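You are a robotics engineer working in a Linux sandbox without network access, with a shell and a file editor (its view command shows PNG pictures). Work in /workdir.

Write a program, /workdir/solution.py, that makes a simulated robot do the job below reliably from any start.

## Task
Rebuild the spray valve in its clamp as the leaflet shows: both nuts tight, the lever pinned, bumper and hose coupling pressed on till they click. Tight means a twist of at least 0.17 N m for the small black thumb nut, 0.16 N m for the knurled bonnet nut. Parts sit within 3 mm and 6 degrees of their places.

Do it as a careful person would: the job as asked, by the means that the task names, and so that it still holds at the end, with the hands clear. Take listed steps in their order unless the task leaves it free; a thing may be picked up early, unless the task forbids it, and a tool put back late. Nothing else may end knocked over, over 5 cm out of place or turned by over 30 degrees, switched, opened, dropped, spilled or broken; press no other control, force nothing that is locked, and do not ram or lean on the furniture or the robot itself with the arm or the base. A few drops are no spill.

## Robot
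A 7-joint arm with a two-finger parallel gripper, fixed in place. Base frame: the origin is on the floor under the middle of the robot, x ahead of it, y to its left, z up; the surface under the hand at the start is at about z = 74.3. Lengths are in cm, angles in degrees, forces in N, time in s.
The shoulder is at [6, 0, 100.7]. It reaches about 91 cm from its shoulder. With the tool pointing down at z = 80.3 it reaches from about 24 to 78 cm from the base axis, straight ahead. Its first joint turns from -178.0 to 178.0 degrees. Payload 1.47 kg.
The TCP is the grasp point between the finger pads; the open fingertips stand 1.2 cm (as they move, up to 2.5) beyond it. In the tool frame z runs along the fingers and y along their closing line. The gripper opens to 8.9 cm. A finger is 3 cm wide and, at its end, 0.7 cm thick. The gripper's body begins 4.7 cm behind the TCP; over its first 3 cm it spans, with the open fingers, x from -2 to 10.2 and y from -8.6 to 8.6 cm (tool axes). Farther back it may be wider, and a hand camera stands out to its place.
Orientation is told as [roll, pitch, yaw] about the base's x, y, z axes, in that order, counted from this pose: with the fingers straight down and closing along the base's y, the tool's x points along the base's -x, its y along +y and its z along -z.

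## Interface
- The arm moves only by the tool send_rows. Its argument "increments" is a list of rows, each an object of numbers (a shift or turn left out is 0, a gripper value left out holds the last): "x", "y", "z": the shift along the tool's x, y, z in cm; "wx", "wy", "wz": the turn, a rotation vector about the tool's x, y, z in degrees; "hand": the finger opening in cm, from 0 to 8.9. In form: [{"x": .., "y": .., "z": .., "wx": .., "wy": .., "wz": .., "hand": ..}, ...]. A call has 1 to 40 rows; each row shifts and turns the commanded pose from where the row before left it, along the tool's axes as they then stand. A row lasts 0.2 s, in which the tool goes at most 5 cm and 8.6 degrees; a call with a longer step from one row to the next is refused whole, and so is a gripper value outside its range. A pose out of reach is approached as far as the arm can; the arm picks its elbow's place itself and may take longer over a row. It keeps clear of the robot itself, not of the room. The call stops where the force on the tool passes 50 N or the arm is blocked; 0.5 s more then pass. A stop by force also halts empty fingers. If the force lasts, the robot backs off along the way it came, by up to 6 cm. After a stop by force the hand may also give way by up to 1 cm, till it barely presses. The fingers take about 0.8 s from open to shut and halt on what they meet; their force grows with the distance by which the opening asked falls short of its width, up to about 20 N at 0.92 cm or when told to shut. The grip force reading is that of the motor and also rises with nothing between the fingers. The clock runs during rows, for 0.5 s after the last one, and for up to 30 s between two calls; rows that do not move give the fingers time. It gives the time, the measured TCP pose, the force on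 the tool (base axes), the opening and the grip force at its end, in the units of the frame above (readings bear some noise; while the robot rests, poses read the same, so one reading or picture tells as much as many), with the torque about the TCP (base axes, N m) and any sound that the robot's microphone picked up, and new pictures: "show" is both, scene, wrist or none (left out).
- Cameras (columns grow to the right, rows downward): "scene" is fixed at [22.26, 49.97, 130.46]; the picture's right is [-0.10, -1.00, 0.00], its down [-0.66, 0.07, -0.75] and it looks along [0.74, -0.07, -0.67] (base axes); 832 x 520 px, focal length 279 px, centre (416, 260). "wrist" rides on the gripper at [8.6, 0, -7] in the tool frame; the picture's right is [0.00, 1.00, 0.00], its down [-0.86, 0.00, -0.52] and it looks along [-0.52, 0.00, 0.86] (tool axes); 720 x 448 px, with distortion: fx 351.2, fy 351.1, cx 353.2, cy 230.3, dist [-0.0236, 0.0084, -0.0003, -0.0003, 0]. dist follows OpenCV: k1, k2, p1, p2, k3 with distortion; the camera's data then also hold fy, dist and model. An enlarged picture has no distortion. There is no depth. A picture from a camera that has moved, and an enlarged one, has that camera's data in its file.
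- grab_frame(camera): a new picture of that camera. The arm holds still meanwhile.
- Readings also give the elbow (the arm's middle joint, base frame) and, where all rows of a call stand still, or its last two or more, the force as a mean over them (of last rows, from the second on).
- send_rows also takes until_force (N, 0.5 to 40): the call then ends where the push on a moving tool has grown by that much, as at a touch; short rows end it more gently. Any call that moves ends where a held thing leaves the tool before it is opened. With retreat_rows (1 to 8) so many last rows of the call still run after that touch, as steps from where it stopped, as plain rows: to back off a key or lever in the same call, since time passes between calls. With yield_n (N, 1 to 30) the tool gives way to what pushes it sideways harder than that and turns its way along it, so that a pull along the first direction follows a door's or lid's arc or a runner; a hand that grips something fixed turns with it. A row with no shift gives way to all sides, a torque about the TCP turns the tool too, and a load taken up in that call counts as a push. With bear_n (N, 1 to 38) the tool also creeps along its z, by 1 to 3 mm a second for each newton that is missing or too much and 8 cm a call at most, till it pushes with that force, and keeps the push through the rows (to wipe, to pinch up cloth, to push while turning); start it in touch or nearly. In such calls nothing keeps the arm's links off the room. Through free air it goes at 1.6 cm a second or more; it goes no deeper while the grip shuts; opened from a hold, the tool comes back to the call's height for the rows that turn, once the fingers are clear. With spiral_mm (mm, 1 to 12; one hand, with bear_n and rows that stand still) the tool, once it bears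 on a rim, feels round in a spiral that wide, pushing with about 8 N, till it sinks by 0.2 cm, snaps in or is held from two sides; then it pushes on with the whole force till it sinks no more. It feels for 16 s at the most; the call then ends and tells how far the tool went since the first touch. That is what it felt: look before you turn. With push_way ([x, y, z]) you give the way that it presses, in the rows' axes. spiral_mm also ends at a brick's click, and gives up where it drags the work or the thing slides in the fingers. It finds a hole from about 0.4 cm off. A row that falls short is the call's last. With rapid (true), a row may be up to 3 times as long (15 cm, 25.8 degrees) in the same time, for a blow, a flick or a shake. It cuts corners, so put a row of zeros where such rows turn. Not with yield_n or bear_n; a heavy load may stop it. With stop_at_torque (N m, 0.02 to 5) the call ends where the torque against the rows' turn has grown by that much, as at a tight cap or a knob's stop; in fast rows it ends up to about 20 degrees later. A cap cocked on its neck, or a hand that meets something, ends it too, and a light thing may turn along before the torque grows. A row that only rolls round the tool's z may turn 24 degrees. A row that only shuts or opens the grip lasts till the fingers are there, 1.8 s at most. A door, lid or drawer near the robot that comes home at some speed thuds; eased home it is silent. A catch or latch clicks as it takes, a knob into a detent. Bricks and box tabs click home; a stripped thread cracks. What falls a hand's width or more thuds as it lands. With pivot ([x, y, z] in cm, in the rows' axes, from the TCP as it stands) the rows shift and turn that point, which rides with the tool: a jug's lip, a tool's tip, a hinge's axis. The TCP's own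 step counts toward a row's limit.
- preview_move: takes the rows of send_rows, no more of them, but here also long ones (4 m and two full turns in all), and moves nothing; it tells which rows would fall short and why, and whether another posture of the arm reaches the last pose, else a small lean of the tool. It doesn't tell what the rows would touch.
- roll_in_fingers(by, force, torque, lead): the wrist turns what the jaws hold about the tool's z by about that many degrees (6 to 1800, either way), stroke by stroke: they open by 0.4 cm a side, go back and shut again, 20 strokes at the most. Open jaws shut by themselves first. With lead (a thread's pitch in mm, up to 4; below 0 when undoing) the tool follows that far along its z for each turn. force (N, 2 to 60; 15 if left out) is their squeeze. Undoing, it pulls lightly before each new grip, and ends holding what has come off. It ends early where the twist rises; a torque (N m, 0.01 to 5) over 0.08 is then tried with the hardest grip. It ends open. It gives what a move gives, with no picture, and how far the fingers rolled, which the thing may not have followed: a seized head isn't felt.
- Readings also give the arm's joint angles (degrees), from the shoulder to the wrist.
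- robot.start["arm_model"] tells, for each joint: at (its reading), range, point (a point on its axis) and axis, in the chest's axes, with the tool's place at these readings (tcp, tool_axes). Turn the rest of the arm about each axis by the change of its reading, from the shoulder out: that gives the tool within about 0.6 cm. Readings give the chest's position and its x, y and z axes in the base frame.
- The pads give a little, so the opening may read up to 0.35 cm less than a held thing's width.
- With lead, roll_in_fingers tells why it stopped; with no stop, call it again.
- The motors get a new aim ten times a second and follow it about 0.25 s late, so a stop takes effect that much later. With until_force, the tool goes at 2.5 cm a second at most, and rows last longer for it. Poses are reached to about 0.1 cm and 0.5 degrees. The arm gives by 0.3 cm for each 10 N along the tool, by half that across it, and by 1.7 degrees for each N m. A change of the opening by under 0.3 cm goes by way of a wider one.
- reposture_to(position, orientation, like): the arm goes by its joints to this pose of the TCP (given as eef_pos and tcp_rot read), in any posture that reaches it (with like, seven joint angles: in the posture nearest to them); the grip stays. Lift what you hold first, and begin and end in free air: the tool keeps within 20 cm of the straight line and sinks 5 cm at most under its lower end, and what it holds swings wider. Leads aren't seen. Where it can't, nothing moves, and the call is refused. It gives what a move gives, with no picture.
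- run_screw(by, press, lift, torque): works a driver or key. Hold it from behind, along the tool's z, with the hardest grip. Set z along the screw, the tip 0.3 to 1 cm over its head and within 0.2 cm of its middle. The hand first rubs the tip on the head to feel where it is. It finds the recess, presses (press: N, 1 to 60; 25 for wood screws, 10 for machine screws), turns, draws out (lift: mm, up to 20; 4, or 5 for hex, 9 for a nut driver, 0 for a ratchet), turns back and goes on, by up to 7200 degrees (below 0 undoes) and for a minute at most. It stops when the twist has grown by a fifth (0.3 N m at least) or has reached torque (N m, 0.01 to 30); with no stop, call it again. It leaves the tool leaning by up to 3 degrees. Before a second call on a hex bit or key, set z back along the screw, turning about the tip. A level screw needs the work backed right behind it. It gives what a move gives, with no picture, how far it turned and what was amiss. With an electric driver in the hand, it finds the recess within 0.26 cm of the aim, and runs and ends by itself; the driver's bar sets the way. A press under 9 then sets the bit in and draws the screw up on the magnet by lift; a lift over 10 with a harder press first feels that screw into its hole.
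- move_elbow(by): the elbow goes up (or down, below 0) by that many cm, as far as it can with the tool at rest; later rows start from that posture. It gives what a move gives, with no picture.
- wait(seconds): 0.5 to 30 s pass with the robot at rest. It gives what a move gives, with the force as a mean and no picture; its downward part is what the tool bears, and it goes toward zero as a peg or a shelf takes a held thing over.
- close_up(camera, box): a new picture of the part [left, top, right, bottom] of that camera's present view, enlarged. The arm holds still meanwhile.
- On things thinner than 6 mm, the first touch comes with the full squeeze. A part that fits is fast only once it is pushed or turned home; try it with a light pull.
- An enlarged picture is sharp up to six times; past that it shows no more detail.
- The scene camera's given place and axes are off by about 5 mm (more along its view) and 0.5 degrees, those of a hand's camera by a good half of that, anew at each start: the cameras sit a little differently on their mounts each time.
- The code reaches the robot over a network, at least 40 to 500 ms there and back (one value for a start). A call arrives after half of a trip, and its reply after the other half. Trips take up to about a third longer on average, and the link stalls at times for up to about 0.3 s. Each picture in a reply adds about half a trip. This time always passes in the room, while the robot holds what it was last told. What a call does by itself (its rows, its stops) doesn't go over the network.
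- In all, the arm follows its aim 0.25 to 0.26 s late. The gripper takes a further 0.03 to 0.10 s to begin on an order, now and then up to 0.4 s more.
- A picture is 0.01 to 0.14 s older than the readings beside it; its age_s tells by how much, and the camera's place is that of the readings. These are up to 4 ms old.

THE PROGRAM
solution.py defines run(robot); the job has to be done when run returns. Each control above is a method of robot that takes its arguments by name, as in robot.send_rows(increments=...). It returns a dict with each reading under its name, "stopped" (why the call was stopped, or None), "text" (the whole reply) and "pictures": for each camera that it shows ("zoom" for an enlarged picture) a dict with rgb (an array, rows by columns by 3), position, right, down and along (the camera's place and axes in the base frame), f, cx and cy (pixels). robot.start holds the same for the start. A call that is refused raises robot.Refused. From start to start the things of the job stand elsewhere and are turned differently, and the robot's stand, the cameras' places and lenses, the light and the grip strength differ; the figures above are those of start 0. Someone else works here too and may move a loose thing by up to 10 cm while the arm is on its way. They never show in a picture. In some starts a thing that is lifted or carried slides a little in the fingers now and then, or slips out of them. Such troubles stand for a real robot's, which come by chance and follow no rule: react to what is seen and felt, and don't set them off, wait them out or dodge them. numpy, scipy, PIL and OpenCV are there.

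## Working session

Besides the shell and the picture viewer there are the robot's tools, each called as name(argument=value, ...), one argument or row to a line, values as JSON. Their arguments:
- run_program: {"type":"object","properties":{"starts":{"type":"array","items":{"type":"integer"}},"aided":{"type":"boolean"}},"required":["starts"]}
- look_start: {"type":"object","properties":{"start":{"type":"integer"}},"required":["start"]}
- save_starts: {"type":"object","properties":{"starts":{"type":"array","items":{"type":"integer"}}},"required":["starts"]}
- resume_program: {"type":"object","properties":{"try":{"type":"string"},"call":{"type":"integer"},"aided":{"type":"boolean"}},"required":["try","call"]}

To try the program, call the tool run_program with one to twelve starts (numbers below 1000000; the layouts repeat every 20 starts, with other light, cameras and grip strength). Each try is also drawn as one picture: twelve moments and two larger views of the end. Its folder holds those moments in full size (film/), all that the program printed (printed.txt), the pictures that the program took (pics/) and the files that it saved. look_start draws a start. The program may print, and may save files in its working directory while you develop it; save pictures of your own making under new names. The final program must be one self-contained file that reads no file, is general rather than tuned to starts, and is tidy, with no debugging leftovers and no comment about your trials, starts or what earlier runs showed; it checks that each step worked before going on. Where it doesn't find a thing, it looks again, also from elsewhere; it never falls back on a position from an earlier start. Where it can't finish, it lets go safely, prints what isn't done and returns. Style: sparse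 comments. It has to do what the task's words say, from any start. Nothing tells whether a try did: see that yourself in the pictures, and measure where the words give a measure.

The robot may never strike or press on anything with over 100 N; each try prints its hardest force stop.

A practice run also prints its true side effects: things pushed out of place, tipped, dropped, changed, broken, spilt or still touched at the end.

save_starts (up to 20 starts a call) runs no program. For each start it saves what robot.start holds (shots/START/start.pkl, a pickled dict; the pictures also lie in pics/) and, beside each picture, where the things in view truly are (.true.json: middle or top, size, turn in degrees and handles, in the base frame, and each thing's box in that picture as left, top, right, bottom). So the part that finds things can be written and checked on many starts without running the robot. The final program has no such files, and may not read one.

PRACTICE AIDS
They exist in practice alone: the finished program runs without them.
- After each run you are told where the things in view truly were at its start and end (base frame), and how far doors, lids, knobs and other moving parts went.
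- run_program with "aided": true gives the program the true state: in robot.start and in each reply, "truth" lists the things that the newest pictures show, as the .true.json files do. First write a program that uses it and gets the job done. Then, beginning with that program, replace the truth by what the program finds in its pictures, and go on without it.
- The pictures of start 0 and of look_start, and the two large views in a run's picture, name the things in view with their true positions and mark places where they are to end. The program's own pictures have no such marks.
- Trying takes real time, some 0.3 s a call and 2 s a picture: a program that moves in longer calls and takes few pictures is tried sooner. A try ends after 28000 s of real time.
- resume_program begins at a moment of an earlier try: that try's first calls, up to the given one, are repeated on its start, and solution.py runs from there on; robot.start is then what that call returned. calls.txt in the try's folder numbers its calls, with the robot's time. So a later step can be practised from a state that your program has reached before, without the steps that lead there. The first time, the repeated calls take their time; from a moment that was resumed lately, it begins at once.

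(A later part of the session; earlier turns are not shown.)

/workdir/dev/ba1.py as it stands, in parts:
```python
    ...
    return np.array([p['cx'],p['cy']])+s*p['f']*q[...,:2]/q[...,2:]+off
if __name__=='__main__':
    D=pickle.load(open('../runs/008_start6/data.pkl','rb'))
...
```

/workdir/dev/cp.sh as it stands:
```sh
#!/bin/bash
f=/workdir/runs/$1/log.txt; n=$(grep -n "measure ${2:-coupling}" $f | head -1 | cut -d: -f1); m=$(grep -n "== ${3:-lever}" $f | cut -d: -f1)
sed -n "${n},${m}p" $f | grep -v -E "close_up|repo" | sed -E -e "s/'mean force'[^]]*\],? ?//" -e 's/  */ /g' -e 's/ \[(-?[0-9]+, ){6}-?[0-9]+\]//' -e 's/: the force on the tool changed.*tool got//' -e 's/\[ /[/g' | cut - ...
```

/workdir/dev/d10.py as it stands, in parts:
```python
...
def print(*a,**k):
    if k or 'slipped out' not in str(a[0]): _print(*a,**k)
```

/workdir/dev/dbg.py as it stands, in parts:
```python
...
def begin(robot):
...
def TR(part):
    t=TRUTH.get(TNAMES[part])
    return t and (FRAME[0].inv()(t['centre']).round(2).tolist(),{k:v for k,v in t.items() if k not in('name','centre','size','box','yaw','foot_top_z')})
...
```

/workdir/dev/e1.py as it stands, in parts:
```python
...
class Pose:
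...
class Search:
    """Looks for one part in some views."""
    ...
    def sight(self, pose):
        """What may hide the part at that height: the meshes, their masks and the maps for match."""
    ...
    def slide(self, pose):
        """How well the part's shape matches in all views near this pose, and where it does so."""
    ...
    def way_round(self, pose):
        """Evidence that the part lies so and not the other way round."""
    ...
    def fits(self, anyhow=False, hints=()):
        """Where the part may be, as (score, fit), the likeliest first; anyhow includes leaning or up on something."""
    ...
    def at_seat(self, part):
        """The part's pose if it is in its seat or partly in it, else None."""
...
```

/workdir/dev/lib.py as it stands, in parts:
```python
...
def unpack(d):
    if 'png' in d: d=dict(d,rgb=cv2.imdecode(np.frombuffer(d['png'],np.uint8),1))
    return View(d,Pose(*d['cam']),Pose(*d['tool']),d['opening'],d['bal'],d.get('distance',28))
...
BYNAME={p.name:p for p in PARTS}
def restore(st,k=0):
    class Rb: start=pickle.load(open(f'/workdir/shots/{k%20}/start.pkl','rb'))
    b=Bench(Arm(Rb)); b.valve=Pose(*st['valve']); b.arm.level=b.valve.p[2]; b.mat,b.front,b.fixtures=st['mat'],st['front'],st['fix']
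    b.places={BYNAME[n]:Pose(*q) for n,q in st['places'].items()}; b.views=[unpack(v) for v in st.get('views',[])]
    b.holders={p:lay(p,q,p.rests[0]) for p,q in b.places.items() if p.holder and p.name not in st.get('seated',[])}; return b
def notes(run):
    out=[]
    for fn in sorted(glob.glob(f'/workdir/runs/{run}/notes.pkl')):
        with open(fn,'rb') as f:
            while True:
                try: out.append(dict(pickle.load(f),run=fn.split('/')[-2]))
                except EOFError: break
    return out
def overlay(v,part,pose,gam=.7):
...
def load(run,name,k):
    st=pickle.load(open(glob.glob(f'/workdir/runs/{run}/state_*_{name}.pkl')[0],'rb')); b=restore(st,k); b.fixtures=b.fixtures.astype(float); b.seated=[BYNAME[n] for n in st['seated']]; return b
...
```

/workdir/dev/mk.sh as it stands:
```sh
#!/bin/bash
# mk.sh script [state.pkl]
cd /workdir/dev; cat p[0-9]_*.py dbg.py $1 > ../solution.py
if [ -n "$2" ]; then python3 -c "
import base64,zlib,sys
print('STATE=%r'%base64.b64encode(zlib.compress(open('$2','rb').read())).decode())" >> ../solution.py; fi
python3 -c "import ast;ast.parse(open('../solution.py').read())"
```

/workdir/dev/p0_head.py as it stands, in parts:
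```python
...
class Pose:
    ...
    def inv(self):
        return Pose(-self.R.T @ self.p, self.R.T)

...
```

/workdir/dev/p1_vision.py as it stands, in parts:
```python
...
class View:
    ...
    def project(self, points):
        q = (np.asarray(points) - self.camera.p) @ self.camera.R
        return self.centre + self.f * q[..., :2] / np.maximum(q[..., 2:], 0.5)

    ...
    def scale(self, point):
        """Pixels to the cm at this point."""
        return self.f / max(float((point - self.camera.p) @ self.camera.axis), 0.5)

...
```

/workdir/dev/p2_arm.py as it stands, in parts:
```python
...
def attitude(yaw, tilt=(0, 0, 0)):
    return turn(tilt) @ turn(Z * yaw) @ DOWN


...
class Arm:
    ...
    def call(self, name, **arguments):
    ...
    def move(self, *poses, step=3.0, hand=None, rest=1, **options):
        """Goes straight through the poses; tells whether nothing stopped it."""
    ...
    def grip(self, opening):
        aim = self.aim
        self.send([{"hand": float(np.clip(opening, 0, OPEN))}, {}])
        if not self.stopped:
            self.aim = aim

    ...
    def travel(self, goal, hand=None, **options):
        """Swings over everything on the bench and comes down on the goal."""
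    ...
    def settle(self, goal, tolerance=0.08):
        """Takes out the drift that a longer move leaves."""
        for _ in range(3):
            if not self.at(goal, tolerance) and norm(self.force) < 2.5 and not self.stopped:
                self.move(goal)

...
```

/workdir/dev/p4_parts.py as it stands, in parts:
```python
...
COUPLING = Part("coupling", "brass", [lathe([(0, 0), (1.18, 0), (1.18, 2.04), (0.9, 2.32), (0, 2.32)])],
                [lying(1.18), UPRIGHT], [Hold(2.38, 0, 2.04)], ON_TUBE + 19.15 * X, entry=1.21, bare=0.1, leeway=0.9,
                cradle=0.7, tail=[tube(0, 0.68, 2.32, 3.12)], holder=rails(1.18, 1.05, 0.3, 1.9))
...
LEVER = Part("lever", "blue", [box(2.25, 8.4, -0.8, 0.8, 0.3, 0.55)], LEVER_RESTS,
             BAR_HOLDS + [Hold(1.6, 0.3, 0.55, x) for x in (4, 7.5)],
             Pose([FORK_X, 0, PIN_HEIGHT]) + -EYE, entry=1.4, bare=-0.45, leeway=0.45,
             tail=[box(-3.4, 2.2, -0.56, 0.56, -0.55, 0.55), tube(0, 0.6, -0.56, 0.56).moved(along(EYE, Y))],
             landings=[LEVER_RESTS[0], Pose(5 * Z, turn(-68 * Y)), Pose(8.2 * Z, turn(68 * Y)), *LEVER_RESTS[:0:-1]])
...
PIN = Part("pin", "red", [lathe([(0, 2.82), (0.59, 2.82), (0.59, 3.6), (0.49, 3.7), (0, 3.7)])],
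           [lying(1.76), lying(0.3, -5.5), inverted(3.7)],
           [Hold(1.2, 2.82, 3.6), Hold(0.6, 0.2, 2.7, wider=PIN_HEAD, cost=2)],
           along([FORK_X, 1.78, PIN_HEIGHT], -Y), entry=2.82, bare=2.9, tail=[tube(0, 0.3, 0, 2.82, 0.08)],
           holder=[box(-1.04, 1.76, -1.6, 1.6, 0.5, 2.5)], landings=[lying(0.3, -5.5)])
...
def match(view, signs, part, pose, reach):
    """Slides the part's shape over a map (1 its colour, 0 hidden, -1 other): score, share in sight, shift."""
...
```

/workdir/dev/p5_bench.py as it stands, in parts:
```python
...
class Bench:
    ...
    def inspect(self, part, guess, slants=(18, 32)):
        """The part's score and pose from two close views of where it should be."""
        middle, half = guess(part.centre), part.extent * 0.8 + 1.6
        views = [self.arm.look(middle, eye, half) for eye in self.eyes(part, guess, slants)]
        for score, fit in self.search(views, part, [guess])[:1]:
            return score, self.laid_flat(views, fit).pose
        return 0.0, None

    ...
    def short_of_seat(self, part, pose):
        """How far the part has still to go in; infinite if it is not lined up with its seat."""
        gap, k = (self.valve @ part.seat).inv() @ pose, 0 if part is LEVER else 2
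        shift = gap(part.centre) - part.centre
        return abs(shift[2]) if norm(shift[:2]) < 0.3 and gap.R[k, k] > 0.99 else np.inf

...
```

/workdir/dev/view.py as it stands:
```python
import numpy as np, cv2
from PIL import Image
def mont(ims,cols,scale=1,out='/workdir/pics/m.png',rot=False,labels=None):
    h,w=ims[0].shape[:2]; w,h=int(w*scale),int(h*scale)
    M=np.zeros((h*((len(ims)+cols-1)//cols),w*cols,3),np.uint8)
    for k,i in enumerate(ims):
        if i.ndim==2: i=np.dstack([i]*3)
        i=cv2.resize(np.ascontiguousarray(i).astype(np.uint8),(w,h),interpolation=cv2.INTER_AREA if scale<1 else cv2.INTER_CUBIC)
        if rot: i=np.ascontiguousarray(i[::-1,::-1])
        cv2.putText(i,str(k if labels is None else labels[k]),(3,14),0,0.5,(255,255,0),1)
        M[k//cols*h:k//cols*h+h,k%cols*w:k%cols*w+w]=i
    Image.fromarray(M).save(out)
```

```bash
cd /workdir; md5sum solution.py dev/final_v1.py; ls dev | tr '\n' ' '; echo; for r in 041_start1014 050_start31407 041_start1011; do echo == $r; dev/cp.sh $r; done
```

```text
18cecec5a7a323a90c0b4ba04255ec5b  solution.py
18cecec5a7a323a90c0b4ba04255ec5b  dev/final_v1.py
ba1.py bak0 bak1 bak2 bak3 bak4 base0.py c1.py c2.py cp.sh ctx.sh d0.py d1.py d10.py d11.py d12.py d2.py d3.py d4.py d5.py d6.py d7.py d8.py d9.py dbg.py dr.sh dr2.sh e1.py e10.py e11.py e2.py e3.py e4.py e5.py e6.py e7.py e8.py e9.py ed.py final_v1.py g1.py lg.sh lib.py m1.py m2.py m3.py m4.py m5.py m6.py m7.py m8.py m9.py meas.py mk.sh mont.py p0_head.py p1_vision.py p2_arm.py p3_model.py p4_parts.py p5_bench.py p6_grasp.py p7_job.py pr.out prof.py spot.py st st_old t1.py t10.py t11.py t12.py t13.py t14.py t15.py t16.py t17.py t18.py t19.py t2.py t20.py t21.py t22.py t23.out t23.py t23_new.out t24.py t25.py t26.py t27.py t3.py t4.py t4_after.out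 t4_before.out t4_new.out t5.py t6.py t7.py t8.py t9.py view.py x1.npy x6.npy 
== 041_start1014
 # measure coupling q0.71 L6.5 [-0.02 0. 0.01] [0. 0. 0.] true-fit [-0.03 0.08 0.11] {'tilt': 90}
 # measure coupling q0.83 L6.4 [0.07 -0. 0.12] [-0. -0.3 0. ] true-fit [-0.12 0.08 -0.01] {'tilt': 90}
299 791.8 send {3} [22.35 -0.37 6.61] 179.9 [10. -0.2] F [-0.1 -0.2 -1.2] Mz -0.02 w 2.39 20.7 
300 793.9 send {11, until_force: 6} [21.55 -0.38 6.55] 179.7 [10. -0.5] F [-0.8 0.7 -1.8] Mz -0.01 w 2.39 20.8 stopped in row 7"}
 # short coupling 0.74 side [-0.1 0.03] F [-1.9 -0.4 -0.8]
301 796.5 send {15, until_force: 10} [21.28 -0.38 6.56] -179.9 [9.9 -0.3] F [0.9 0.5 -3.3] Mz -0.02 w 2.39 20.8 stopped in row 10"}
302 799.6 send {17, until_force: 16} [20.64 -0.38 6.72] -179.9 [10. 0.2] F [-2.7 -2.3 -1.6] Mz 0.04 w 2.39 20.2 stopped in row 12"}
 # short coupling -0.19 side [0.09 0.01] F [-1.2 2.5 -2.7]
303 800.8 send {3} [20.68 -0.36 6.71] -179.6 [9.6 0.9] F [-6.5 -5.9 0.6] Mz 0.1 w 2.39 21.1 {}
 # short coupling -0.18 side [0.1 0.01] F [1.6 5.7 -6.5]
304 801.9 send {2} [20.66 -0.38 6.71] -179.9 [9.8 0.5] F [-2.8 -2.8 -1.7] Mz 0.03 w 2.39 20.7 
305 803.2 send {2} [20.87 -0.27 6.74] -179.7 [10.1 0.3] F [-1.1 0.8 -0.9] Mz 0.0 w 3.26 0.2 {}
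306 804.6 send {4} [21.2 -0.81 10.84] -179.7 [10.1 0.3] F [0.5 0.1 0.1] Mz 0.02 w 3.26 0.2 
307 806.4 send {5} [21.35 -2.29 18.24] -179.7 [10.1 0.3] F [-0.1 -0.9 -0.6] Mz 0.0 w 3.26 0.1 
309 810.2 send {5} [26.95 -7.22 18.25] -156.1 [1.7 0.3] F [0.2 -0.4 0.6] Mz -0.02 w 8.87 0.1 {}
 # at_seat coupling 0.69/22 0.73/22 0.31/20 0.27/23 [-0.03 -0.01 0.18] [0.3 -2.2 -0. ] true [0.1 -0.04 0.25] 88
 # == lever
== 050_start31407
 # measure coupling q0.79 L6.8 [-0.15 -0. 0.02] [0. 0. 0.] true-fit [0.03 0.1 0.12] {'tilt': 90}
 # measure coupling q0.85 L6.6 [-0.13 -0.01 0.06] [-0. 3.7 0. ] true-fit [-0.02 0.1 0.08] {'tilt': 90}
401 961.0 send {3} [22.32 0.06 6.58] -0.1 [0. 0.1] F [0.1 0.4 -0.3] Mz -0.03 w 2.4 28.2 
402 963.3 send {11, until_force: 6} [21.55 0.03 6.6 ] -0.2 [0.2 -0.1] F [-0.4 1.6 0.3] Mz -0.01 w 2.4 27.2 stopped in row 8"}
 # short coupling 0.78 side [-0.03 0.05] F [-0.3 1.6 -0.4]
403 965.7 send {15, until_force: 10} [21.28 0.04 6.59] -0.0 [0.2 -0.1] F [0.1 1. -1.6] Mz -0.03 w 2.4 28.1 stopped in row 8"}
404 969.4 send {18, until_force: 16} [20.7 0.02 6.59] -0.2 [0.5 -0.5] F [1.8 4.8 -2.2] Mz -0.04 w 2.4 27.9 stopped in row 15"}
 # short coupling -0.06 side [-0.01 0.05] F [2.2 4.8 1.8]
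405 970.7 send {3} [20.76 0.05 6.58] 0.5 [-0.3 0.7] F [-2.3 4.9 -1.3] Mz -0.08 w 2.4 27.7 {}
 # short coupling -0.04 side [-0.04 0.02] F [1.3 4.9 -2.3]
406 971.9 send {2} [20.74 0.03 6.58] 0.2 [-0.2 0.5] F [0.8 8.1 -3.3] Mz -0.12 w 2.4 28.0 
407 973.6 send {2} [20.74 0.05 6.58] 0.2 [-0.2 0.5] F [0.7 0. 0.2] Mz 0.01 w 3.32 0.0 {}
408 975.2 send {4} [20.78 0.05 10.65] 0.7 [-0.9 1. ] F [-0.5 -0.4 0.1] Mz 0.0 w 3.32 0.0 
409 977.2 send {5} [20.98 0.17 17.93] 1.2 [-1.3 1.7] F [0.5 0.2 0.4] Mz -0.01 w 3.32 0.0 
411 983.3 send {5} [26.92 -7.14 18.25] -156.0 [1.7 0.3] F [0.6 0.5 0.4] Mz -0.01 w 8.91 0.2 {}
 # at_seat coupling 0.68/22 0.68/22 0.24/20 0.27/20 [-0.05 0.04 0.04] [0. 0.3 0. ] true [0.08 0.06 0.05] 90
 # == lever
== 041_start1011
 # measure coupling q0.84 L6.9 [0.04 -0.01 -0. ] [0. 0. 0.] true-fit [0.07 0.03 -0.12] {'tilt': 91}
 # measure coupling q0.81 L6.8 [0.07 -0.01 0.03] [-0. 0.3 -0. ] true-fit [0.04 0.03 -0.15] {'tilt': 91}
318 819.8 send {3} [22.64 -0.01 6.62] 179.9 [0.2 5. ] F [0.2 0.2 -1.2] Mz -0.01 w 2.41 26.5 
319 822.1 send {11, until_force: 6} [21.65 -0. 6.53] 179.9 [0.2 4.9] F [0.1 -0.2 -2.4] Mz 0.01 w 2.41 26.5 stopped in row 8"}
 # short coupling 0.57 side [-0.12 -0.01] F [-2.4 0.2 0.1]
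320 824.2 send {14, until_force: 10} [21.55 -0.02 6.57] 179.9 [-0.2 4.8] F [1.6 1.5 -3.7] Mz -0.03 w 2.41 26.9 stopped in row 7"}
321 828.1 send {17, until_force: 16} [20.67 -0.04 6.67] 179.9 [0.3 4.3] F [0.6 0.1 -2.5] Mz 0.02 w 2.41 26.8 stopped in row 16"}
 # short coupling -0.39 side [0. 0.02] F [-2.5 -0.1 0.6]
322 829.4 send {3} [20.76 0. 6.61] -179.4 [-0.3 6.2] F [-3.7 -0.6 -1.3] Mz 0.0 w 2.41 26.5 {}
 # short coupling -0.36 side [0.01 0.02] F [-1.3 0.6 -3.7]
323 830.4 send {2} [20.75 -0.01 6.62] -179.5 [-0.1 5.9] F [-0.5 -1.1 -2.8] Mz 0.02 w 2.41 27.2 
324 831.7 send {2} [20.75 -0.01 6.62] -179.6 [-0.1 5.9] F [-0.1 1.1 0.3] Mz -0.02 w 3.31 0.1 {}
325 833.1 send {4} [21.18 0.01 10.58] -179.6 [-0.5 6.5] F [0.1 0.3 0.5] Mz -0.01 w 3.31 0.2 
326 835.0 send {5} [22.12 0.19 18.15] -179.6 [-0.5 7.5] F [-0. -0.1 -0.1] Mz -0.03 w 3.31 0.1 
328 838.4 send {5} [26.27 3.18 18.33] -175.0 [0.1 0. ] F [0.2 -0.4 -0.3] Mz -0.01 w 8.89 0.0 {}
 # at_seat coupling 0.69/24 0.68/24 0.34/20 0.32/20 [0.05 0. 0.02] [0.3 0.1 0. ] true [0.06 -0.02 -0.23] 92
 # == lever
```

```bash
cd /workdir; ls runs/041_start1014 | grep state; grep -E "^30[0-9] " runs/041_start1014/log.txt | grep -o -E "^[0-9]+|'heard[^}]*" | tr '\n' ' '; cat > dev/d13.py <<'E'

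def run(robot):
    job=begin(robot); a,b=job.arm,job.bench; V=b.valve; ax=V.R[:,0]
    def see(tag):
        p=b.at_seat(COUPLING); g=(V@COUPLING.seat).inv()@p if p else None
        print(tag,'seen',g and (g(COUPLING.centre)-COUPLING.centre).round(2),TR(COUPLING))
    b.seated.remove(COUPLING)
    see('start')
    for sign,force in ((1,8),(-1,6),(-1,12),(1,8),(1,14),(1,22)):
        tool=min((V@Pose([20.3,0,6.6],attitude(y)) for y in (0,180)),key=a.strain)
        a.travel(tool+4*Z,hand=3.6); a.move(tool,step=1); a.settle(tool); a.grip(0); a.heard=''
        p=a.pose.p
        a.move(a.pose+sign*1.2*ax,step=0.1,until_force=force)
        print(sign,force,'moved %.2f'%((a.pose.p-p)@ax),'F',a.force@V.R,bool(a.stopped),a.heard)
        a.grip(3.6); a.move(a.pose+4*Z); see('after')
E
dev/mk.sh d13.py /workdir/runs/041_start1014/$(ls runs/041_start1014 | grep _lever.pkl)
```

```text
state_105_thumbnut.pkl
state_145_bumper.pkl
state_171_spring.pkl
state_193_stem.pkl
state_221_bonnetnut.pkl
state_259_sleeve.pkl
state_283_coupling.pkl
state_312_lever.pkl
state_358_pin.pkl
state_383_end.pkl
state_53_gasket.pkl
state_80_sprayface.pkl
300 301 302 'heard': 'snap', 'stopped in row 12': "the force on the tool changed by as much as was asked; the commanded pose now lies on the row's line, as far along as the tool got" 303 304 305 306 307 308 309 
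```

resume_program(
  try="041_start1014",
  call=312,
  aided=true,
)

```text
refused: try: one of 049_start31400, 049_start31402, 049_start31406, 049_start31408, 049_start31403, 049_start31411, 049_start31410, 049_start31407, 049_start31409, 050_start31401, 050_start31411, 050_start31407
```

```bash
cd /workdir; tail -2 runs/049_start31407/calls.txt; dev/mk.sh d13.py /workdir/runs/050_start31407/$(ls runs/050_start31407 | grep _lever.pkl); ls runs/049_start31407 runs/049_start31407/pics | head; awk '$1>=370 && $1<=480 {printf "%s:%s:%s ", $1, $2, substr($4,1,2)}' runs/049_start31407/calls.txt
```

```text
524 1181.0 s reposture_to
525 1181.2 s close_up
runs/049_start31407:
calls.txt
film.png
printed.txt
solution.py
370:910.9:cl 371:914.6:re 372:921.6:se 373:921.9:cl 374:924.4:se 375:925.5:se 376:927.0:se 377:928.6:se 378:933.9:se 379:935.4:se 380:935.6:cl 381:937.4:se 382:940.5:se 383:941.8:se 384:944.0:se 385:945.3:se 386:946.9:se 387:948.5:se 388:950.0:re 389:952.3:se 390:952.5:cl 391:954.9:re 392:955.1:cl 393:957.5:re 394:957.7:cl 395:960.2:re 396:960.4:cl 397:964.9:re 398:965.1:cl 399:967.3:re 400:967.5:cl 401:971.3:re 402:971.6:cl 403:974.8:re 404:975.0:cl 405:977.4:re 406:979.1:se 407:979.4:cl 408:980.8:se 409:982.1:re 410:983.9:se 411:984.1:cl 412:985.6:se 413:987.5:re 414:989.2:se 415:989.4:cl 416:990.9:se 417:993.5:re 418:995.2:se 419:995.4:cl 420:996.9:se 421:999.1:re 422:1001.6:se 423:1001.8:cl 424:1003.3:se 425:1005.4:re 426:1008.0:se 427:1008.2:cl 428:1014.1:se 429:1016.5:re 430:1016.8:cl 431:1018.7:re 432:1019.0:cl 433:1023.0:re 434:1023.3:cl 435:1025.6:re 436:1025.8:cl 437:1029.9:re 438:1032.4:se 439:1032.6:cl 440:1034.1:se 441:1035.5:re 442:1037.2:se 443:1037.5:cl 444:1039.0:se 445:1041.5:re 446:1044.0:se 447:1044.2:cl 448:1045.7:se 449:1047.6:re 450:1049.4:se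 451:1049.6:cl 452:1051.1:se 453:1053.3:re 454:1055.8:se 455:1056.0:cl 456:1057.5:se 457:1059.6:re 458:1062.1:se 459:1062.3:cl 460:1067.3:se 461:1068.8:re 462:1069.0:cl 463:1071.0:re 464:1071.2:cl 465:1074.5:re 466:1074.8:cl 467:1077.1:re 468:1077.3:cl 469:1082.2:re 470:1083.9:se 471:1084.1:cl 472:1086.3:se 473:1087.6:re 474:1089.4:se 475:1089.6:cl 476:1091.1:se 477:1092.5:re 478:1094.3:se 479:1094.5:cl 480:1096.0:se ls: cannot access 'runs/049_start31407/pics': No such file or directory
```

resume_program(
  try="049_start31407",
  call=392,
  aided=true,
)

```text
start 31407: the program ran to its end; ended at 1123 s after 93 calls; force stops 0; side effects: none; picture: runs/051_start31407/film.png
truly, at the start (base frame, cm): face gasket middle [35.6, 39.2, 75.3], turned -45.0 degrees; spray face middle [52.6, 21.4, 74.7], turned -50.0 degrees; valve spring middle [47.7, 16.8, 74.9], turned 54.0 degrees; valve stem middle [54.2, 7.7, 75.4], turned -164.0 degrees; grip sleeve middle [67.4, 15.1, 75.6], turned 45.0 degrees; squeeze lever middle [75.5, 11.5, 74.6], turned -141.0 degrees; pivot pin middle [58.1, 17.7, 76.1], turned -45.0 degrees; small black thumb nut middle [41.3, 34.1, 74.9], turned -124.0 degrees; rubber bumper middle [57.9, 50.1, 75.5], turned -129.0 degrees; knurled bonnet nut middle [53.1, 29.4, 75.0], turned 24.0 degrees; hose coupling middle [62.9, 9.2, 75.5], turned -135.0 degrees
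truly, at the end (base frame, cm): spray face middle [52.6, 42.0, 82.2], turned -38.0 degrees; valve stem middle [59.7, 35.0, 81.3], turned -87.0 degrees; grip sleeve middle [66.1, 28.5, 78.8], turned -135.0 degrees; squeeze lever middle [60.5, 34.1, 83.2], turned -45.0 degrees; pivot pin middle [58.1, 17.7, 76.1], turned -45.0 degrees; small black thumb nut middle [52.6, 42.0, 83.3], turned 96.0 degrees; rubber bumper middle [52.6, 42.0, 81.6], turned -24.0 degrees; knurled bonnet nut middle [59.7, 34.9, 81.0], turned -115.0 degrees; hose coupling middle [68.1, 26.3, 75.5], turned 45.0 degrees; spray valve leaflet middle [74.5, 53.9, 87.3], turned -45.0 degrees
start seen [-0.08  0.04  0.53] ([21.32, 0.06, 4.73], {'tilt': 87})
1 8 moved 1.40 F [ 0.71 -0.99  0.3 ] False 
after seen None ([22.17, -0.08, 1.33], {'tilt': 90})
-1 6 moved -1.20 F [1.48 1.21 0.9 ] False 
after seen None ([22.17, -0.08, 1.33], {'tilt': 90})
-1 12 moved -0.13 F [11.45  0.6  -1.2 ] False 
after seen None ([22.17, -0.08, 1.33], {'tilt': 90})
1 8 moved 1.17 F [-0.36  0.64  1.6 ] False 
after seen None ([22.17, -0.08, 1.33], {'tilt': 90})
1 14 moved 1.01 F [ 0.49  0.35 -0.4 ] False 
after seen None ([22.17, -0.08, 1.33], {'tilt': 90})
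1 22 moved 1.32 F [ 0.99 -0.56 -0.5 ] False 
after seen None ([22.17, -0.08, 1.33], {'tilt': 90})
```

```bash
cd /workdir; cat > dev/d13.py <<'E'

def run(robot):
    job=begin(robot); a,b=job.arm,job.bench; V=b.valve; ax=V.R[:,0]
    def see(tag):
        p=b.at_seat(COUPLING); g=(V@COUPLING.seat).inv()@p if p else None
        print(tag,'seen',g and (g(COUPLING.centre)-COUPLING.centre).round(2),TR(COUPLING))
    for k in range(40):
        d=a.pose.R.T@(-0.05*ax)
        a.call('send_rows',increments=[dict(x=d[0],y=d[1],z=d[2]),{},{}],show='wrist')
        print(k,'%.2f F%.0f'%(V.inv()(a.pose.p)[0],a.force@ax),TR(COUPLING)[0][0],a.heard,end=' | ')
        if a.heard: break
    print()
    a.grip(3.6); a.move(a.pose+4*Z); see('at click')
    for sign,force in ((1,8),(-1,6),(-1,12),(-1,18),(1,8),(1,16)):
        tool=min((V@Pose([20.3,0,6.6],attitude(y)) for y in (0,180)),key=a.strain)+0.5*ax
        a.travel(tool+4*Z,hand=3.6); a.move(tool,step=1); a.settle(tool); a.grip(0); a.heard=''
        p=a.pose.p
        a.move(a.pose+sign*1.2*ax,step=0.1,until_force=force)
        print(sign,force,'moved %.2f'%((a.pose.p-p)@ax),'F',a.force@V.R,bool(a.stopped),a.heard,end=' ')
        a.grip(3.6); a.move(a.pose+4*Z); see('after')
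E
dev/mk.sh d13.py /workdir/runs/050_start31407/$(ls runs/050_start31407 | grep _coupling.pkl)
```

```text
(no output)
```

```bash
cd /workdir; dev/cp.sh 050_start31401 | head -12; dev/mk.sh d13.py /workdir/runs/050_start31401/$(ls runs/050_start31401 | grep _coupling.pkl)
```

```text
 # measure coupling q0.86 L6.5 [0.01 -0. 0. ] [0. 0. 0.] true-fit [0.06 -0.04 0.02] {'tilt': 90}
 # measure coupling q0.92 L6.5 [0.02 -0. 0.02] [0. 0.1 0. ] true-fit [0.05 -0.04 -0. ] {'tilt': 90}
299 821.8 send {3} [22.62 -0.01 6.78] -179.9 [0.1 5.1] F [0.5 -0.1 -0.8] Mz 0.0 w 2.39 27.7 
300 822.9 send {2} [22.48 0.09 6.7 ] -179.9 [0.1 5.2] F [0.6 -0.3 -1. ] Mz -0.05 w 2.39 28.0 
301 824.0 send {2} [22.5 -0.04 6.66] -179.9 [0.1 5.2] F [0.4 0.4 -0.2] Mz -0.02 w 2.39 28.1 
302 826.5 send {11, until_force: 6} [21.58 -0.04 6.59] 179.9 [0.1 4.7] F [0.1 -0.6 -0.5] Mz 0.01 w 2.39 28.3 stopped in row 9"}
 # short coupling 0.6 side [-0.08 0.03] F [-0.5 0.6 0.1]
303 829.1 send {14, until_force: 10} [21.46 -0.04 6.58] 179.9 [-0.1 5.1] F [1.2 0.9 0.1] Mz -0.02 w 2.39 27.6 stopped in row 9"}
304 833.1 send {17, until_force: 16} [20.66 -0.05 6.59] 179.3 [0.2 4. ] F [1.3 -0.5 -0.7] Mz 0.04 w 2.39 27.3 stopped in row 17"}
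 # short coupling -0.3 side [-0.1 0.02] F [-0.7 0.5 1.3]
305 834.5 send {3} [20.71 -0.03 6.57] -180.0 [-0. 5.2] F [-2.8 1.1 -2.5] Mz -0.05 w 2.39 27.7 {}
 # short coupling -0.3 side [-0.09 0.03] F [-2.5 -1.1 -2.8]
```

resume_program(
  try="050_start31401",
  call=302,
  aided=true,
)

```text
start 31401: the program ran to its end; ended at 1059 s after 119 calls; force stops 0; side effects: none; picture: runs/052_start31401/film.png
truly, at the start (base frame, cm): face gasket middle [28.8, 44.3, 74.5], turned -53.0 degrees; spray face middle [39.4, 37.3, 74.7], turned 44.0 degrees; valve spring middle [32.2, 48.3, 75.2], turned 161.0 degrees; valve stem middle [46.8, 49.5, 75.7], turned 47.0 degrees; grip sleeve middle [49.7, 25.7, 75.6], turned 45.0 degrees; squeeze lever middle [59.2, 32.3, 74.9], turned 179.0 degrees; pivot pin middle [40.4, 28.3, 76.1], turned -45.0 degrees; small black thumb nut middle [28.2, 32.7, 74.9], turned 84.0 degrees; rubber bumper middle [33.8, 59.7, 75.5], turned 165.0 degrees; knurled bonnet nut middle [52.1, 43.7, 75.0], turned 12.0 degrees; hose coupling middle [45.2, 19.8, 75.5], turned -135.0 degrees; rinse jet middle [3.8, 85.8, 75.0], turned -45.0 degrees
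truly, at the end (base frame, cm): spray face middle [34.9, 52.7, 82.2], turned 9.0 degrees; valve stem middle [42.0, 45.5, 81.3], turned -57.0 degrees; grip sleeve middle [46.0, 41.6, 78.7], turned 46.0 degrees; squeeze lever middle [59.2, 32.3, 74.9], turned 179.0 degrees; pivot pin middle [40.4, 28.3, 76.1], turned -45.0 degrees; small black thumb nut middle [34.9, 52.6, 83.3], turned -19.0 degrees; rubber bumper middle [34.9, 52.6, 81.6], turned -115.0 degrees; knurled bonnet nut middle [52.5, 37.7, 75.0], turned 13.0 degrees; hose coupling middle [49.8, 37.8, 78.8], turned -147.0 degrees; spray valve leaflet middle [59.3, 65.0, 87.3], turned -51.0 degrees
0 21.73 F0 21.39  | 1 21.73 F0 21.39  | 2 21.73 F3 21.39  | 3 21.73 F3 21.39  | 4 21.72 F4 21.39  | 5 21.72 F5 21.39  | 6 21.72 F4 21.39  | 7 21.71 F7 21.32  | 8 21.71 F6 21.32  | 9 21.71 F5 21.32  | 10 21.68 F7 21.32  | 11 21.68 F6 21.32  | 12 21.63 F7 21.25  | 13 21.63 F8 21.25  | 14 21.63 F7 21.25  | 15 21.60 F8 21.25  | 16 21.60 F8 21.25  | 17 21.60 F9 21.25  | 18 21.57 F9 21.25  | 19 21.57 F9 21.25  | 20 21.57 F9 21.25  | 21 21.54 F10 21.25  | 22 21.52 F11 21.17  | 23 21.51 F10 21.17  | 24 21.17 F8 20.82 snap | 
at click seen [-0.01 -0.01  0.09] ([20.82, -0.0, 4.67], {'tilt': 91})
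1 8 moved 0.07 F [ 0.   0.  -0.1] True  after seen [ 0.01 -0.01  0.17] ([20.89, 0.07, 4.67], {'tilt': 91})
-1 6 moved -0.01 F [ 0.71 -0.71  0.8 ] True  after seen [ 0.07 -0.01  0.12] ([20.89, 0.07, 4.67], {'tilt': 91})
-1 12 moved -0.18 F [11.03 -1.42  0.3 ] False  after seen [ 0.06 -0.02 -0.07] ([20.68, -0.0, 4.67], {'tilt': 90})
-1 18 moved -0.04 F [13.01  2.53 -1.3 ] False  after seen [ 0.06 -0.02 -0.07] ([20.68, -0.0, 4.67], {'tilt': 90})
1 8 moved 0.03 F [ 1.06 -2.33  0.2 ] True  after seen [ 0.03 -0.   -0.05] ([20.68, -0.0, 4.67], {'tilt': 90})
1 16 moved 0.36 F [-8.7  -2.47  0.7 ] False  after seen [-0.01  0.02  0.38] ([21.03, 0.07, 4.67], {'tilt': 91})
```

```bash
cd /workdir; awk '$1>=481 {printf "%s:%s:%s ", $1, $2, substr($4,1,2)}' runs/049_start31407/calls.txt; echo; grep -h "at_seat" runs/041*/log.txt runs/050*/log.txt | python3 -c "
import sys,re,collections,numpy as np
d=collections.defaultdict(list)
for l in sys.stdin:
    m=re.match(r'\s*# at_seat ([a-z ]+?) +((?:[\d.]+/\d+ ?)*) *\[([^]]*)\] \[([^]]*)\]',l)
    if not m: print(l[:120].rstrip()); continue
    q=max([float(x.split('/')[0]) for x in m[2].split()] or [1])
    d[m[1]].append([q,*map(float,m[3].split()),*map(float,m[4].split())])
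np.set_printoptions(precision=2,suppress=True,linewidth=200)
for k,v in d.items():
    v=np.array(v); print(k.ljust(11),len(v),'min',v.min(0),'max',v.max(0))
"; grep -h "inspect pin" runs/041*/log.txt runs/050*/log.txt | grep -o " s[0-9.]*" | tr -d '\n'; echo; dev/cp.sh 050_start31401 bumper spring | grep -v measure | head -9
cat > dev/d14.py <<'E'

def run(robot):
    job=begin(robot); b=job.bench
    for k in range(2):
        p=b.at_seat(LEVER); print('lever',p and b.short_of_seat(LEVER,p))
    b.places[LEVER]=b.valve@LEVER.seat; b.seated.append(LEVER)
    for k in range(2): print('pin',b.inspect(PIN,b.places[PIN])[0])
    b.seated.remove(LEVER); print('lever',b.inspect(LEVER,b.places[LEVER])[0])
E
dev/mk.sh d14.py /workdir/runs/050_start31407/$(ls runs/050_start31407 | grep _lever.pkl)
```

```text
481:1097.9:re 482:1099.7:se 483:1099.9:cl 484:1101.3:se 485:1102.7:re 486:1104.5:se 487:1104.7:cl 488:1106.2:se 489:1108.2:re 490:1109.9:se 491:1110.1:cl 492:1117.5:se 493:1120.1:re 494:1120.4:cl 495:1122.8:re 496:1123.1:cl 497:1127.2:re 498:1127.4:cl 499:1128.9:re 500:1129.2:cl 501:1132.9:re 502:1139.9:se 503:1141.1:se 504:1141.3:cl 505:1143.2:se 506:1144.3:se 507:1145.8:se 508:1148.4:se 509:1149.7:se 510:1153.6:se 511:1155.2:se 512:1155.4:cl 513:1156.9:se 514:1160.5:se 515:1161.5:se 516:1162.6:se 517:1165.1:se 518:1166.4:se 519:1168.0:se 520:1169.5:se 521:1172.8:re 522:1175.4:se 523:1175.6:cl 524:1181.0:re 525:1181.2:cl 
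  # at_seat thumb nut 0.10/26 0.11/26 0.09/26 None None true [ 17.05 -17.48  -8.4 ] 0
  # at_seat stem 0.00/5 0.00/7 0.00/12 None None true [-19.41  -6.79  -5.6 ] 0
  # at_seat gasket 0.07/54 0.07/54 None None true [-3.63 -3.4  -7.08] 0
  # at_seat sleeve 0.08/52 0.01/49 0.00/49 0.00/49 0.00/49 None None true [  3.18 -12.91  -6.36] 90
  # at_seat lever 0.07/18 0.07/19 0.00/30 0.00/30 None None true [23.12  2.89 -8.44] 0
gasket      15 min [ 0.68 -0.06 -0.07 -0.02 -3.8  -0.4   0.  ] max [0.8  0.05 0.1  0.19 0.4  1.5  0.  ]
spray face  15 min [ 0.99 -0.07 -0.07 -0.03 -0.1  -0.3   0.  ] max [1.   0.09 0.06 0.04 0.3  0.2  0.  ]
thumb nut   30 min [ 0.62 -0.03 -0.02 -0.07 -2.4  -4.7  -0.  ] max [ 0.8   0.01  0.03  0.64  1.3   1.   -0.  ]
bumper      15 min [ 0.58 -0.02 -0.02  0.   -1.2  -0.7   0.  ] max [0.69 0.02 0.03 0.07 1.5  1.1  0.  ]
spring      15 min [1. 0. 0. 0. 0. 0. 0.] max [1. 0. 0. 0. 0. 0. 0.]
stem        15 min [ 0.51 -0.04 -0.04 -0.04 -1.1  -0.9   0.  ] max [0.89 0.06 0.03 0.02 0.8  1.7  0.  ]
bonnet nut  30 min [ 0.39 -0.03 -0.05 -0.01 -1.8  -1.9  -0.  ] max [ 0.59  0.02  0.03  0.52  1.6   1.5  -0.  ]
sleeve      15 min [ 0.58 -0.   -0.06 -0.09 -0.3  -1.8  -0.  ] max [ 0.77  0.18  0.05  0.02  0.3   1.1  -0.  ]
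coupling    15 min [ 0.54 -0.05 -0.05 -0.06 -0.6  -2.2   0.  ] max [0.78 0.05 0.06 0.18 0.8  2.8  0.  ]
lever       15 min [ 0.54 -0.1  -0.18 -0.18 -6.1   0.1  -1.3 ] max [ 0.9   0.05  0.05 -0.03  5.8   1.1   0.1 ]
pin         15 min [ 0.5  -0.04 -0.05  0.01 -0.7  -1.1   0.  ] max [0.94 0.04 0.15 0.19 2.1  0.6  0.  ]
 s0.71 s0.70 s0.74 s0.70 s0.49 s0.76 s0.73 s0.67 s0.66 s0.50 s0.61 s0.67 s0.67 s0.54 s0.50 s0.54
163 468.6 send {4} [0.05 -0.01 11.49] 10.0 [0.1 0.1] F [0.1 -0. -0.8] Mz -0.03 w 5.6 27.4 
164 472.5 send {16, until_force: 6} [-0.06 -0.05 8.86] 10.1 [-0. 0.2] F [-2.6 -0.2 -1.1] Mz -0.06 w 5.6 27.1 stopped in row 16"}
 # short bumper 0.04 side [-0.06 -0.04] F [-2.6 0.2 -1.1]
165 473.8 send {3} [-0.05 -0.05 8.86] 10.0 [-0. 0.2] F [-2.9 1.3 -4.6] Mz -0.03 w 5.6 28.2 {}
 # short bumper 0.04 side [-0.06 -0.05] F [-2.6 1.8 -4.6]
166 474.9 send {2} [-0.05 -0.04 8.86] 10.0 [-0. 0.2] F [-2.1 -3.8 0.1] Mz -0.05 w 5.6 27.4 
167 476.2 send {2} [0.08 0.06 8.93] 10.0 [-0. 0.2] F [-0.3 0. -0.1] Mz -0.01 w 6.6 0.0 {}
168 477.8 send {4} [0.16 0.01 12.95] 10.0 [-0. 0.2] F [-0.6 -0.6 -0.1] Mz 0.0 w 6.6 0.0 
169 479.3 send {3} [0.29 0. 18.01] 10.0 [-0. 0.2] F [0.1 -0.1 -0.2] Mz 0.0 w 6.6 0.0 
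```

resume_program(
  try="049_start31407",
  call=392,
  aided=true,
)

```text
start 31407: the program ran to its end; ended at 972 s after 20 calls; force stops 0; side effects: none; picture: runs/053_start31407/film.png
truly, at the start (base frame, cm): face gasket middle [35.6, 39.2, 75.3], turned -45.0 degrees; spray face middle [52.6, 21.4, 74.7], turned -50.0 degrees; valve spring middle [47.7, 16.8, 74.9], turned 54.0 degrees; valve stem middle [54.2, 7.7, 75.4], turned -164.0 degrees; grip sleeve middle [67.4, 15.1, 75.6], turned 45.0 degrees; squeeze lever middle [75.5, 11.5, 74.6], turned -141.0 degrees; pivot pin middle [58.1, 17.7, 76.1], turned -45.0 degrees; small black thumb nut middle [41.3, 34.1, 74.9], turned -124.0 degrees; rubber bumper middle [57.9, 50.1, 75.5], turned -129.0 degrees; knurled bonnet nut middle [53.1, 29.4, 75.0], turned 24.0 degrees; hose coupling middle [62.9, 9.2, 75.5], turned -135.0 degrees
truly, at the end (base frame, cm): spray face middle [52.6, 42.0, 82.2], turned -38.0 degrees; valve stem middle [59.7, 35.0, 81.3], turned -87.0 degrees; grip sleeve middle [63.6, 31.0, 78.7], turned 43.0 degrees; squeeze lever middle [60.5, 34.1, 83.2], turned -45.0 degrees; pivot pin middle [58.1, 17.7, 76.1], turned -45.0 degrees; small black thumb nut middle [52.6, 42.0, 83.3], turned 96.0 degrees; rubber bumper middle [52.6, 42.0, 81.6], turned -24.0 degrees; knurled bonnet nut middle [59.7, 34.9, 81.0], turned -115.0 degrees; hose coupling middle [67.6, 27.0, 78.9], turned -7.0 degrees; spray valve leaflet middle [74.5, 53.9, 87.3], turned -45.0 degrees
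lever 0.2147365586990852
lever 0.1879383823185935
pin 0.4569405638822944
pin 0.47473373728425006
lever 0.7662513489324196
```

```bash
cd /workdir; cp dev/final_v1.py solution.py; cat dev/lib.py; cat dev/ed.py; grep "inspect pin" runs/053_start31407/log.txt; ls -la runs/053_start31407/notes.pkl runs/041_start100[01]/notes.pkl runs/050*/notes.pkl
```

```text
import pickle,sys,glob,json
for _f in sorted(glob.glob('/workdir/dev/p[0-9]_*.py')): exec(compile(open(_f).read(),_f,'exec'))
from view import mont
np.set_printoptions(precision=3,suppress=True,linewidth=170)
def unpack(d):
    if 'png' in d: d=dict(d,rgb=cv2.imdecode(np.frombuffer(d['png'],np.uint8),1))
    return View(d,Pose(*d['cam']),Pose(*d['tool']),d['opening'],d['bal'],d.get('distance',28))
def show(view,items=(),gam=.8,crop=None):
    im=(255*(view.rgb.clip(0,255)/255.)**gam).astype(np.uint8)
    for meshes,pose in items:
        pts,_=outline(view,meshes,pose,np.zeros(im.shape[:2],np.uint8))
        for q in view.project(pose(pts)):
            cv2.circle(im,(int(q[0]*16),int(q[1]*16)),18,(255,0,255),-1,cv2.LINE_AA,4)
    return im
def survey(k):
    d=pickle.load(open(sorted(glob.glob(f'/workdir/runs/01[34]_start{k}/survey.pkl'))[-1],'rb'))
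    return Pose(*d['valve'])+-0.15*Z,[unpack(dict(v,bal=v['bal']*np.array([74/62,1,84/76]))) for v in d['views']],d
def truths(k):
    th={}
    for c in ('scene','wrist'):
        for t in json.load(open(f'/workdir/shots/{k}/pics/000_{c}.true.json'))['things']: th[t['name']]=t
    return th
NAMES=dict(zip(PARTS,['face gasket','spray face','small black thumb nut','rubber bumper','valve spring','valve stem','knurled bonnet nut','grip sleeve','hose coupling','squeeze lever','pivot pin']))
def tcentre(part,pose):
    p=np.concatenate([m.points for m in part.meshes]); return pose((p.min(0)+p.max(0))/2)
def mkbench(k):
    class Rb: start=pickle.load(open(f'/workdir/shots/{k}/start.pkl','rb'))
    b=Bench(Arm(Rb)); b.valve,b.views,d=survey(k); b.arm.level=b.valve.p[2]; b.map_bench(); return b
BYNAME={p.name:p for p in PARTS}
def restore(st,k=0):
    class Rb: start=pickle.load(open(f'/workdir/shots/{k%20}/start.pkl','rb'))
    b=Bench(Arm(Rb)); b.valve=Pose(*st['valve']); b.arm.level=b.valve.p[2]; b.mat,b.front,b.fixtures=st['mat'],st['front'],st['fix']
    b.places={BYNAME[n]:Pose(*q) for n,q in st['places'].items()}; b.views=[unpack(v) for v in st.get('views',[])]
    b.holders={p:lay(p,q,p.rests[0]) for p,q in b.places.items() if p.holder and p.name not in st.get('seated',[])}; return b
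def notes(run):
    out=[]
    for fn in sorted(glob.glob(f'/workdir/runs/{run}/notes.pkl')):
        with open(fn,'rb') as f:
            while True:
                try: out.append(dict(pickle.load(f),run=fn.split('/')[-2]))
                except EOFError: break
    return out
def overlay(v,part,pose,gam=.7):
    im=(255*(v.rgb.clip(0,255)/255.)**gam).astype(np.uint8)
    for meshes,col in ((part.shown,(255,0,255)),(part.tail,(0,255,255))):
        if not meshes: continue
        pts,_=outline(v,meshes,pose,v.hand_mask())
        for q in v.project(pose(pts)): cv2.circle(im,(int(q[0]*16),int(q[1]*16)),20,col,-1,cv2.LINE_AA,4)
    cs,_=cv2.findContours(v.hand_mask(),cv2.RETR_EXTERNAL,cv2.CHAIN_APPROX_NONE)
    for c in cs:
        for q in c[::8,0]: cv2.circle(im,tuple(int(a) for a in q),1,(255,255,0),-1)
    return im
def load(run,name,k):
    st=pickle.load(open(glob.glob(f'/workdir/runs/{run}/state_*_{name}.pkl')[0],'rb')); b=restore(st,k); b.fixtures=b.fixtures.astype(float); b.seated=[BYNAME[n] for n in st['seated']]; return b
def desc(b,p):
    if not p: return None
    a=p.start@p.grasp
    return 'cost %.1f tilts %.0f %.0f'%(p.cost,angle(a.axis,-Z),angle((p.goal@p.grasp).axis,-Z)),b.valve.inv()(a.p).round(1),(a.axis@b.valve.R).round(2),(a.R[:,0]@b.valve.R).round(2),round(b.arm.strain(a),2)
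def sub(f,*pairs):
    s=open(f).read()
    for a,b in pairs:
        assert s.count(a)>=1,(f,a)
        s=s.replace(a,b)
    open(f,'w').write(s)
def between(f,a,b,new):
    s=open(f).read(); i=s.index(a); j=s.index(b,i) if b else len(s)
    open(f,'w').write(s[:i]+new+s[j:])
  # inspect pin guess [ 21.1 -14.7   1.7] s0.46 [ 21.1  -13.38   1.76] tilt 90 true [ 21.22 -13.23   1.79] 90
  # inspect pin guess [ 21.1 -14.7   1.7] s0.47 [ 21.1  -13.35   1.76] tilt 90 true [ 21.22 -13.23   1.79] 90
-rw-r--r-- 1 agent agent 30597215 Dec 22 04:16 runs/041_start1000/notes.pkl
-rw-r--r-- 1 agent agent 27302722 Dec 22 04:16 runs/041_start1001/notes.pkl
-rw-r--r-- 1 agent agent 26682626 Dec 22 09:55 runs/050_start31401/notes.pkl
-rw-r--r-- 1 agent agent 30068989 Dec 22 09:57 runs/050_start31407/notes.pkl
-rw-r--r-- 1 agent agent 30882700 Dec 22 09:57 runs/050_start31411/notes.pkl
-rw-r--r-- 1 agent agent  3388616 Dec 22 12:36 runs/053_start31407/notes.pkl
```

```bash
cd /workdir/dev; cat > t28.py <<'E'
from lib import *
import os
def bench_for(run,part):
    k=int(run.split('start')[1]); src=run if glob.glob(f'/workdir/runs/{run}/state_*_pin.pkl') else '050_start31407'
    st=pickle.load(open(glob.glob(f'/workdir/runs/{src}/state_*_{part.name.replace(" ","")}.pkl')[0],'rb'))
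    b=restore(st,k); b.fixtures=b.fixtures.astype(float); b.seated=[BYNAME[n] for n in st['seated']]; return b
if __name__=='__main__':
    ims=[]
    for run in ['053_start31407']+sorted(os.path.basename(r) for r in glob.glob('/workdir/runs/041_*')+glob.glob('/workdir/runs/050_*')):
        for n in notes(run):
            if n['tag']=='inspect' and n['part']=='pin':
                b=bench_for(run,PIN); vs=[unpack(v) for v in n['views']]; S=Search(vs,PIN,b)
                sc,fit=S.fits(True,[Pose(*n['guess'])])[0]
                print(run,'was %.2f now %.2f'%(n['q'],sc),'slide %.2f q %.2f L %.1f way %.2f'%(S.slide(fit.pose)[0],fit.quality,fit.length,S.way_round(fit.pose)),[tuple(np.round(match(v,s,PIN,fit.pose,.4)[:2],2).tolist()) for v,s in zip(vs,S.sight(fit.pose)[2])])
                if n['q']<.505 and len(ims)<12:
                    for v,c in zip(vs,S.coloured):
                        im=overlay(v,PIN,fit.pose); cs,_=cv2.findContours(np.uint8(c),cv2.RETR_LIST,cv2.CHAIN_APPROX_NONE); cv2.drawContours(im,cs,-1,(0,255,0),1)
                        u=v.project(fit.pose(PIN.centre)); s=300/(5*v.scale(fit.pose.p))
                        ims.append(cv2.warpAffine(im,np.array([[s,0,150-s*u[0]],[0,s,150-s*u[1]]]),(300,300)))
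    ims+= [ims[0]*0]*(-len(ims)%4)
    cv2.imwrite('/tmp/a.png',np.vstack([np.hstack(ims[i:i+4]) for i in range(0,len(ims),4)])[...,::-1])
E
OPENBLAS_NUM_THREADS=1 python3 t28.py
```

```text
053_start31407 was 0.46 now 0.46 slide 0.44 q 0.46 L 12.7 way 0.97 [(0.63, 0.96), (0.3, 0.98)]
053_start31407 was 0.47 now 0.47 slide 0.41 q 0.42 L 12.7 way 0.98 [(0.27, 0.98), (0.6, 0.97)]
041_start1000 was 0.71 now 0.77 slide 0.71 q 0.76 L 12.5 way 0.97 [(0.72, 0.97), (0.76, 0.97)]
041_start1001 was 0.70 now 0.76 slide 0.73 q 0.75 L 12.6 way 0.97 [(0.79, 0.97), (0.73, 0.96)]
041_start1002 was 0.74 now 0.82 slide 0.72 q 0.83 L 12.4 way 0.97 [(0.76, 0.98), (0.76, 0.96)]
041_start1003 was 0.70 now 0.77 slide 0.68 q 0.79 L 12.3 way 0.98 [(0.75, 0.98), (0.68, 0.97)]
041_start1005 was 0.49 now 0.59 slide 0.62 q 0.61 L 12.9 way 0.97 [(0.76, 0.98), (0.54, 0.96)]
041_start1005 was 0.76 now 0.83 slide 0.71 q 0.87 L 12.5 way 0.98 [(0.74, 0.97), (0.76, 0.99)]
041_start1006 was 0.73 now 0.80 slide 0.74 q 0.74 L 12.3 way 0.98 [(0.8, 0.97), (0.74, 0.96)]
041_start1007 was 0.67 now 0.73 slide 0.73 q 0.68 L 12.6 way 0.97 [(0.75, 0.97), (0.78, 0.97)]
041_start1008 was 0.66 now 0.71 slide 0.72 q 0.71 L 12.6 way 0.98 [(0.74, 0.97), (0.77, 0.98)]
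041_start1009 was 0.50 now 0.57 slide 0.65 q 0.53 L 12.9 way 0.96 [(0.54, 0.97), (0.82, 0.97)]
041_start1011 was 0.61 now 0.67 slide 0.75 q 0.58 L 12.5 way 0.97 [(0.76, 0.98), (0.81, 0.97)]
041_start1012 was 0.67 now 0.73 slide 0.71 q 0.67 L 12.6 way 0.97 [(0.73, 0.97), (0.75, 0.97)]
041_start1014 was 0.67 now 0.74 slide 0.69 q 0.70 L 12.5 way 0.98 [(0.69, 0.97), (0.76, 0.97)]
050_start31401 was 0.54 now 0.54 slide 0.41 q 0.55 L 13.1 way 0.97 [(0.8, 0.97), (0.07, 0.97)]
050_start31407 was 0.50 now 0.50 slide 0.49 q 0.47 L 12.5 way 0.97 [(0.73, 0.96), (0.3, 0.96)]
050_start31411 was 0.54 now 0.54 slide 0.37 q 0.60 L 12.9 way 0.97 [(0.72, 0.97), (0.06, 0.97)]
```

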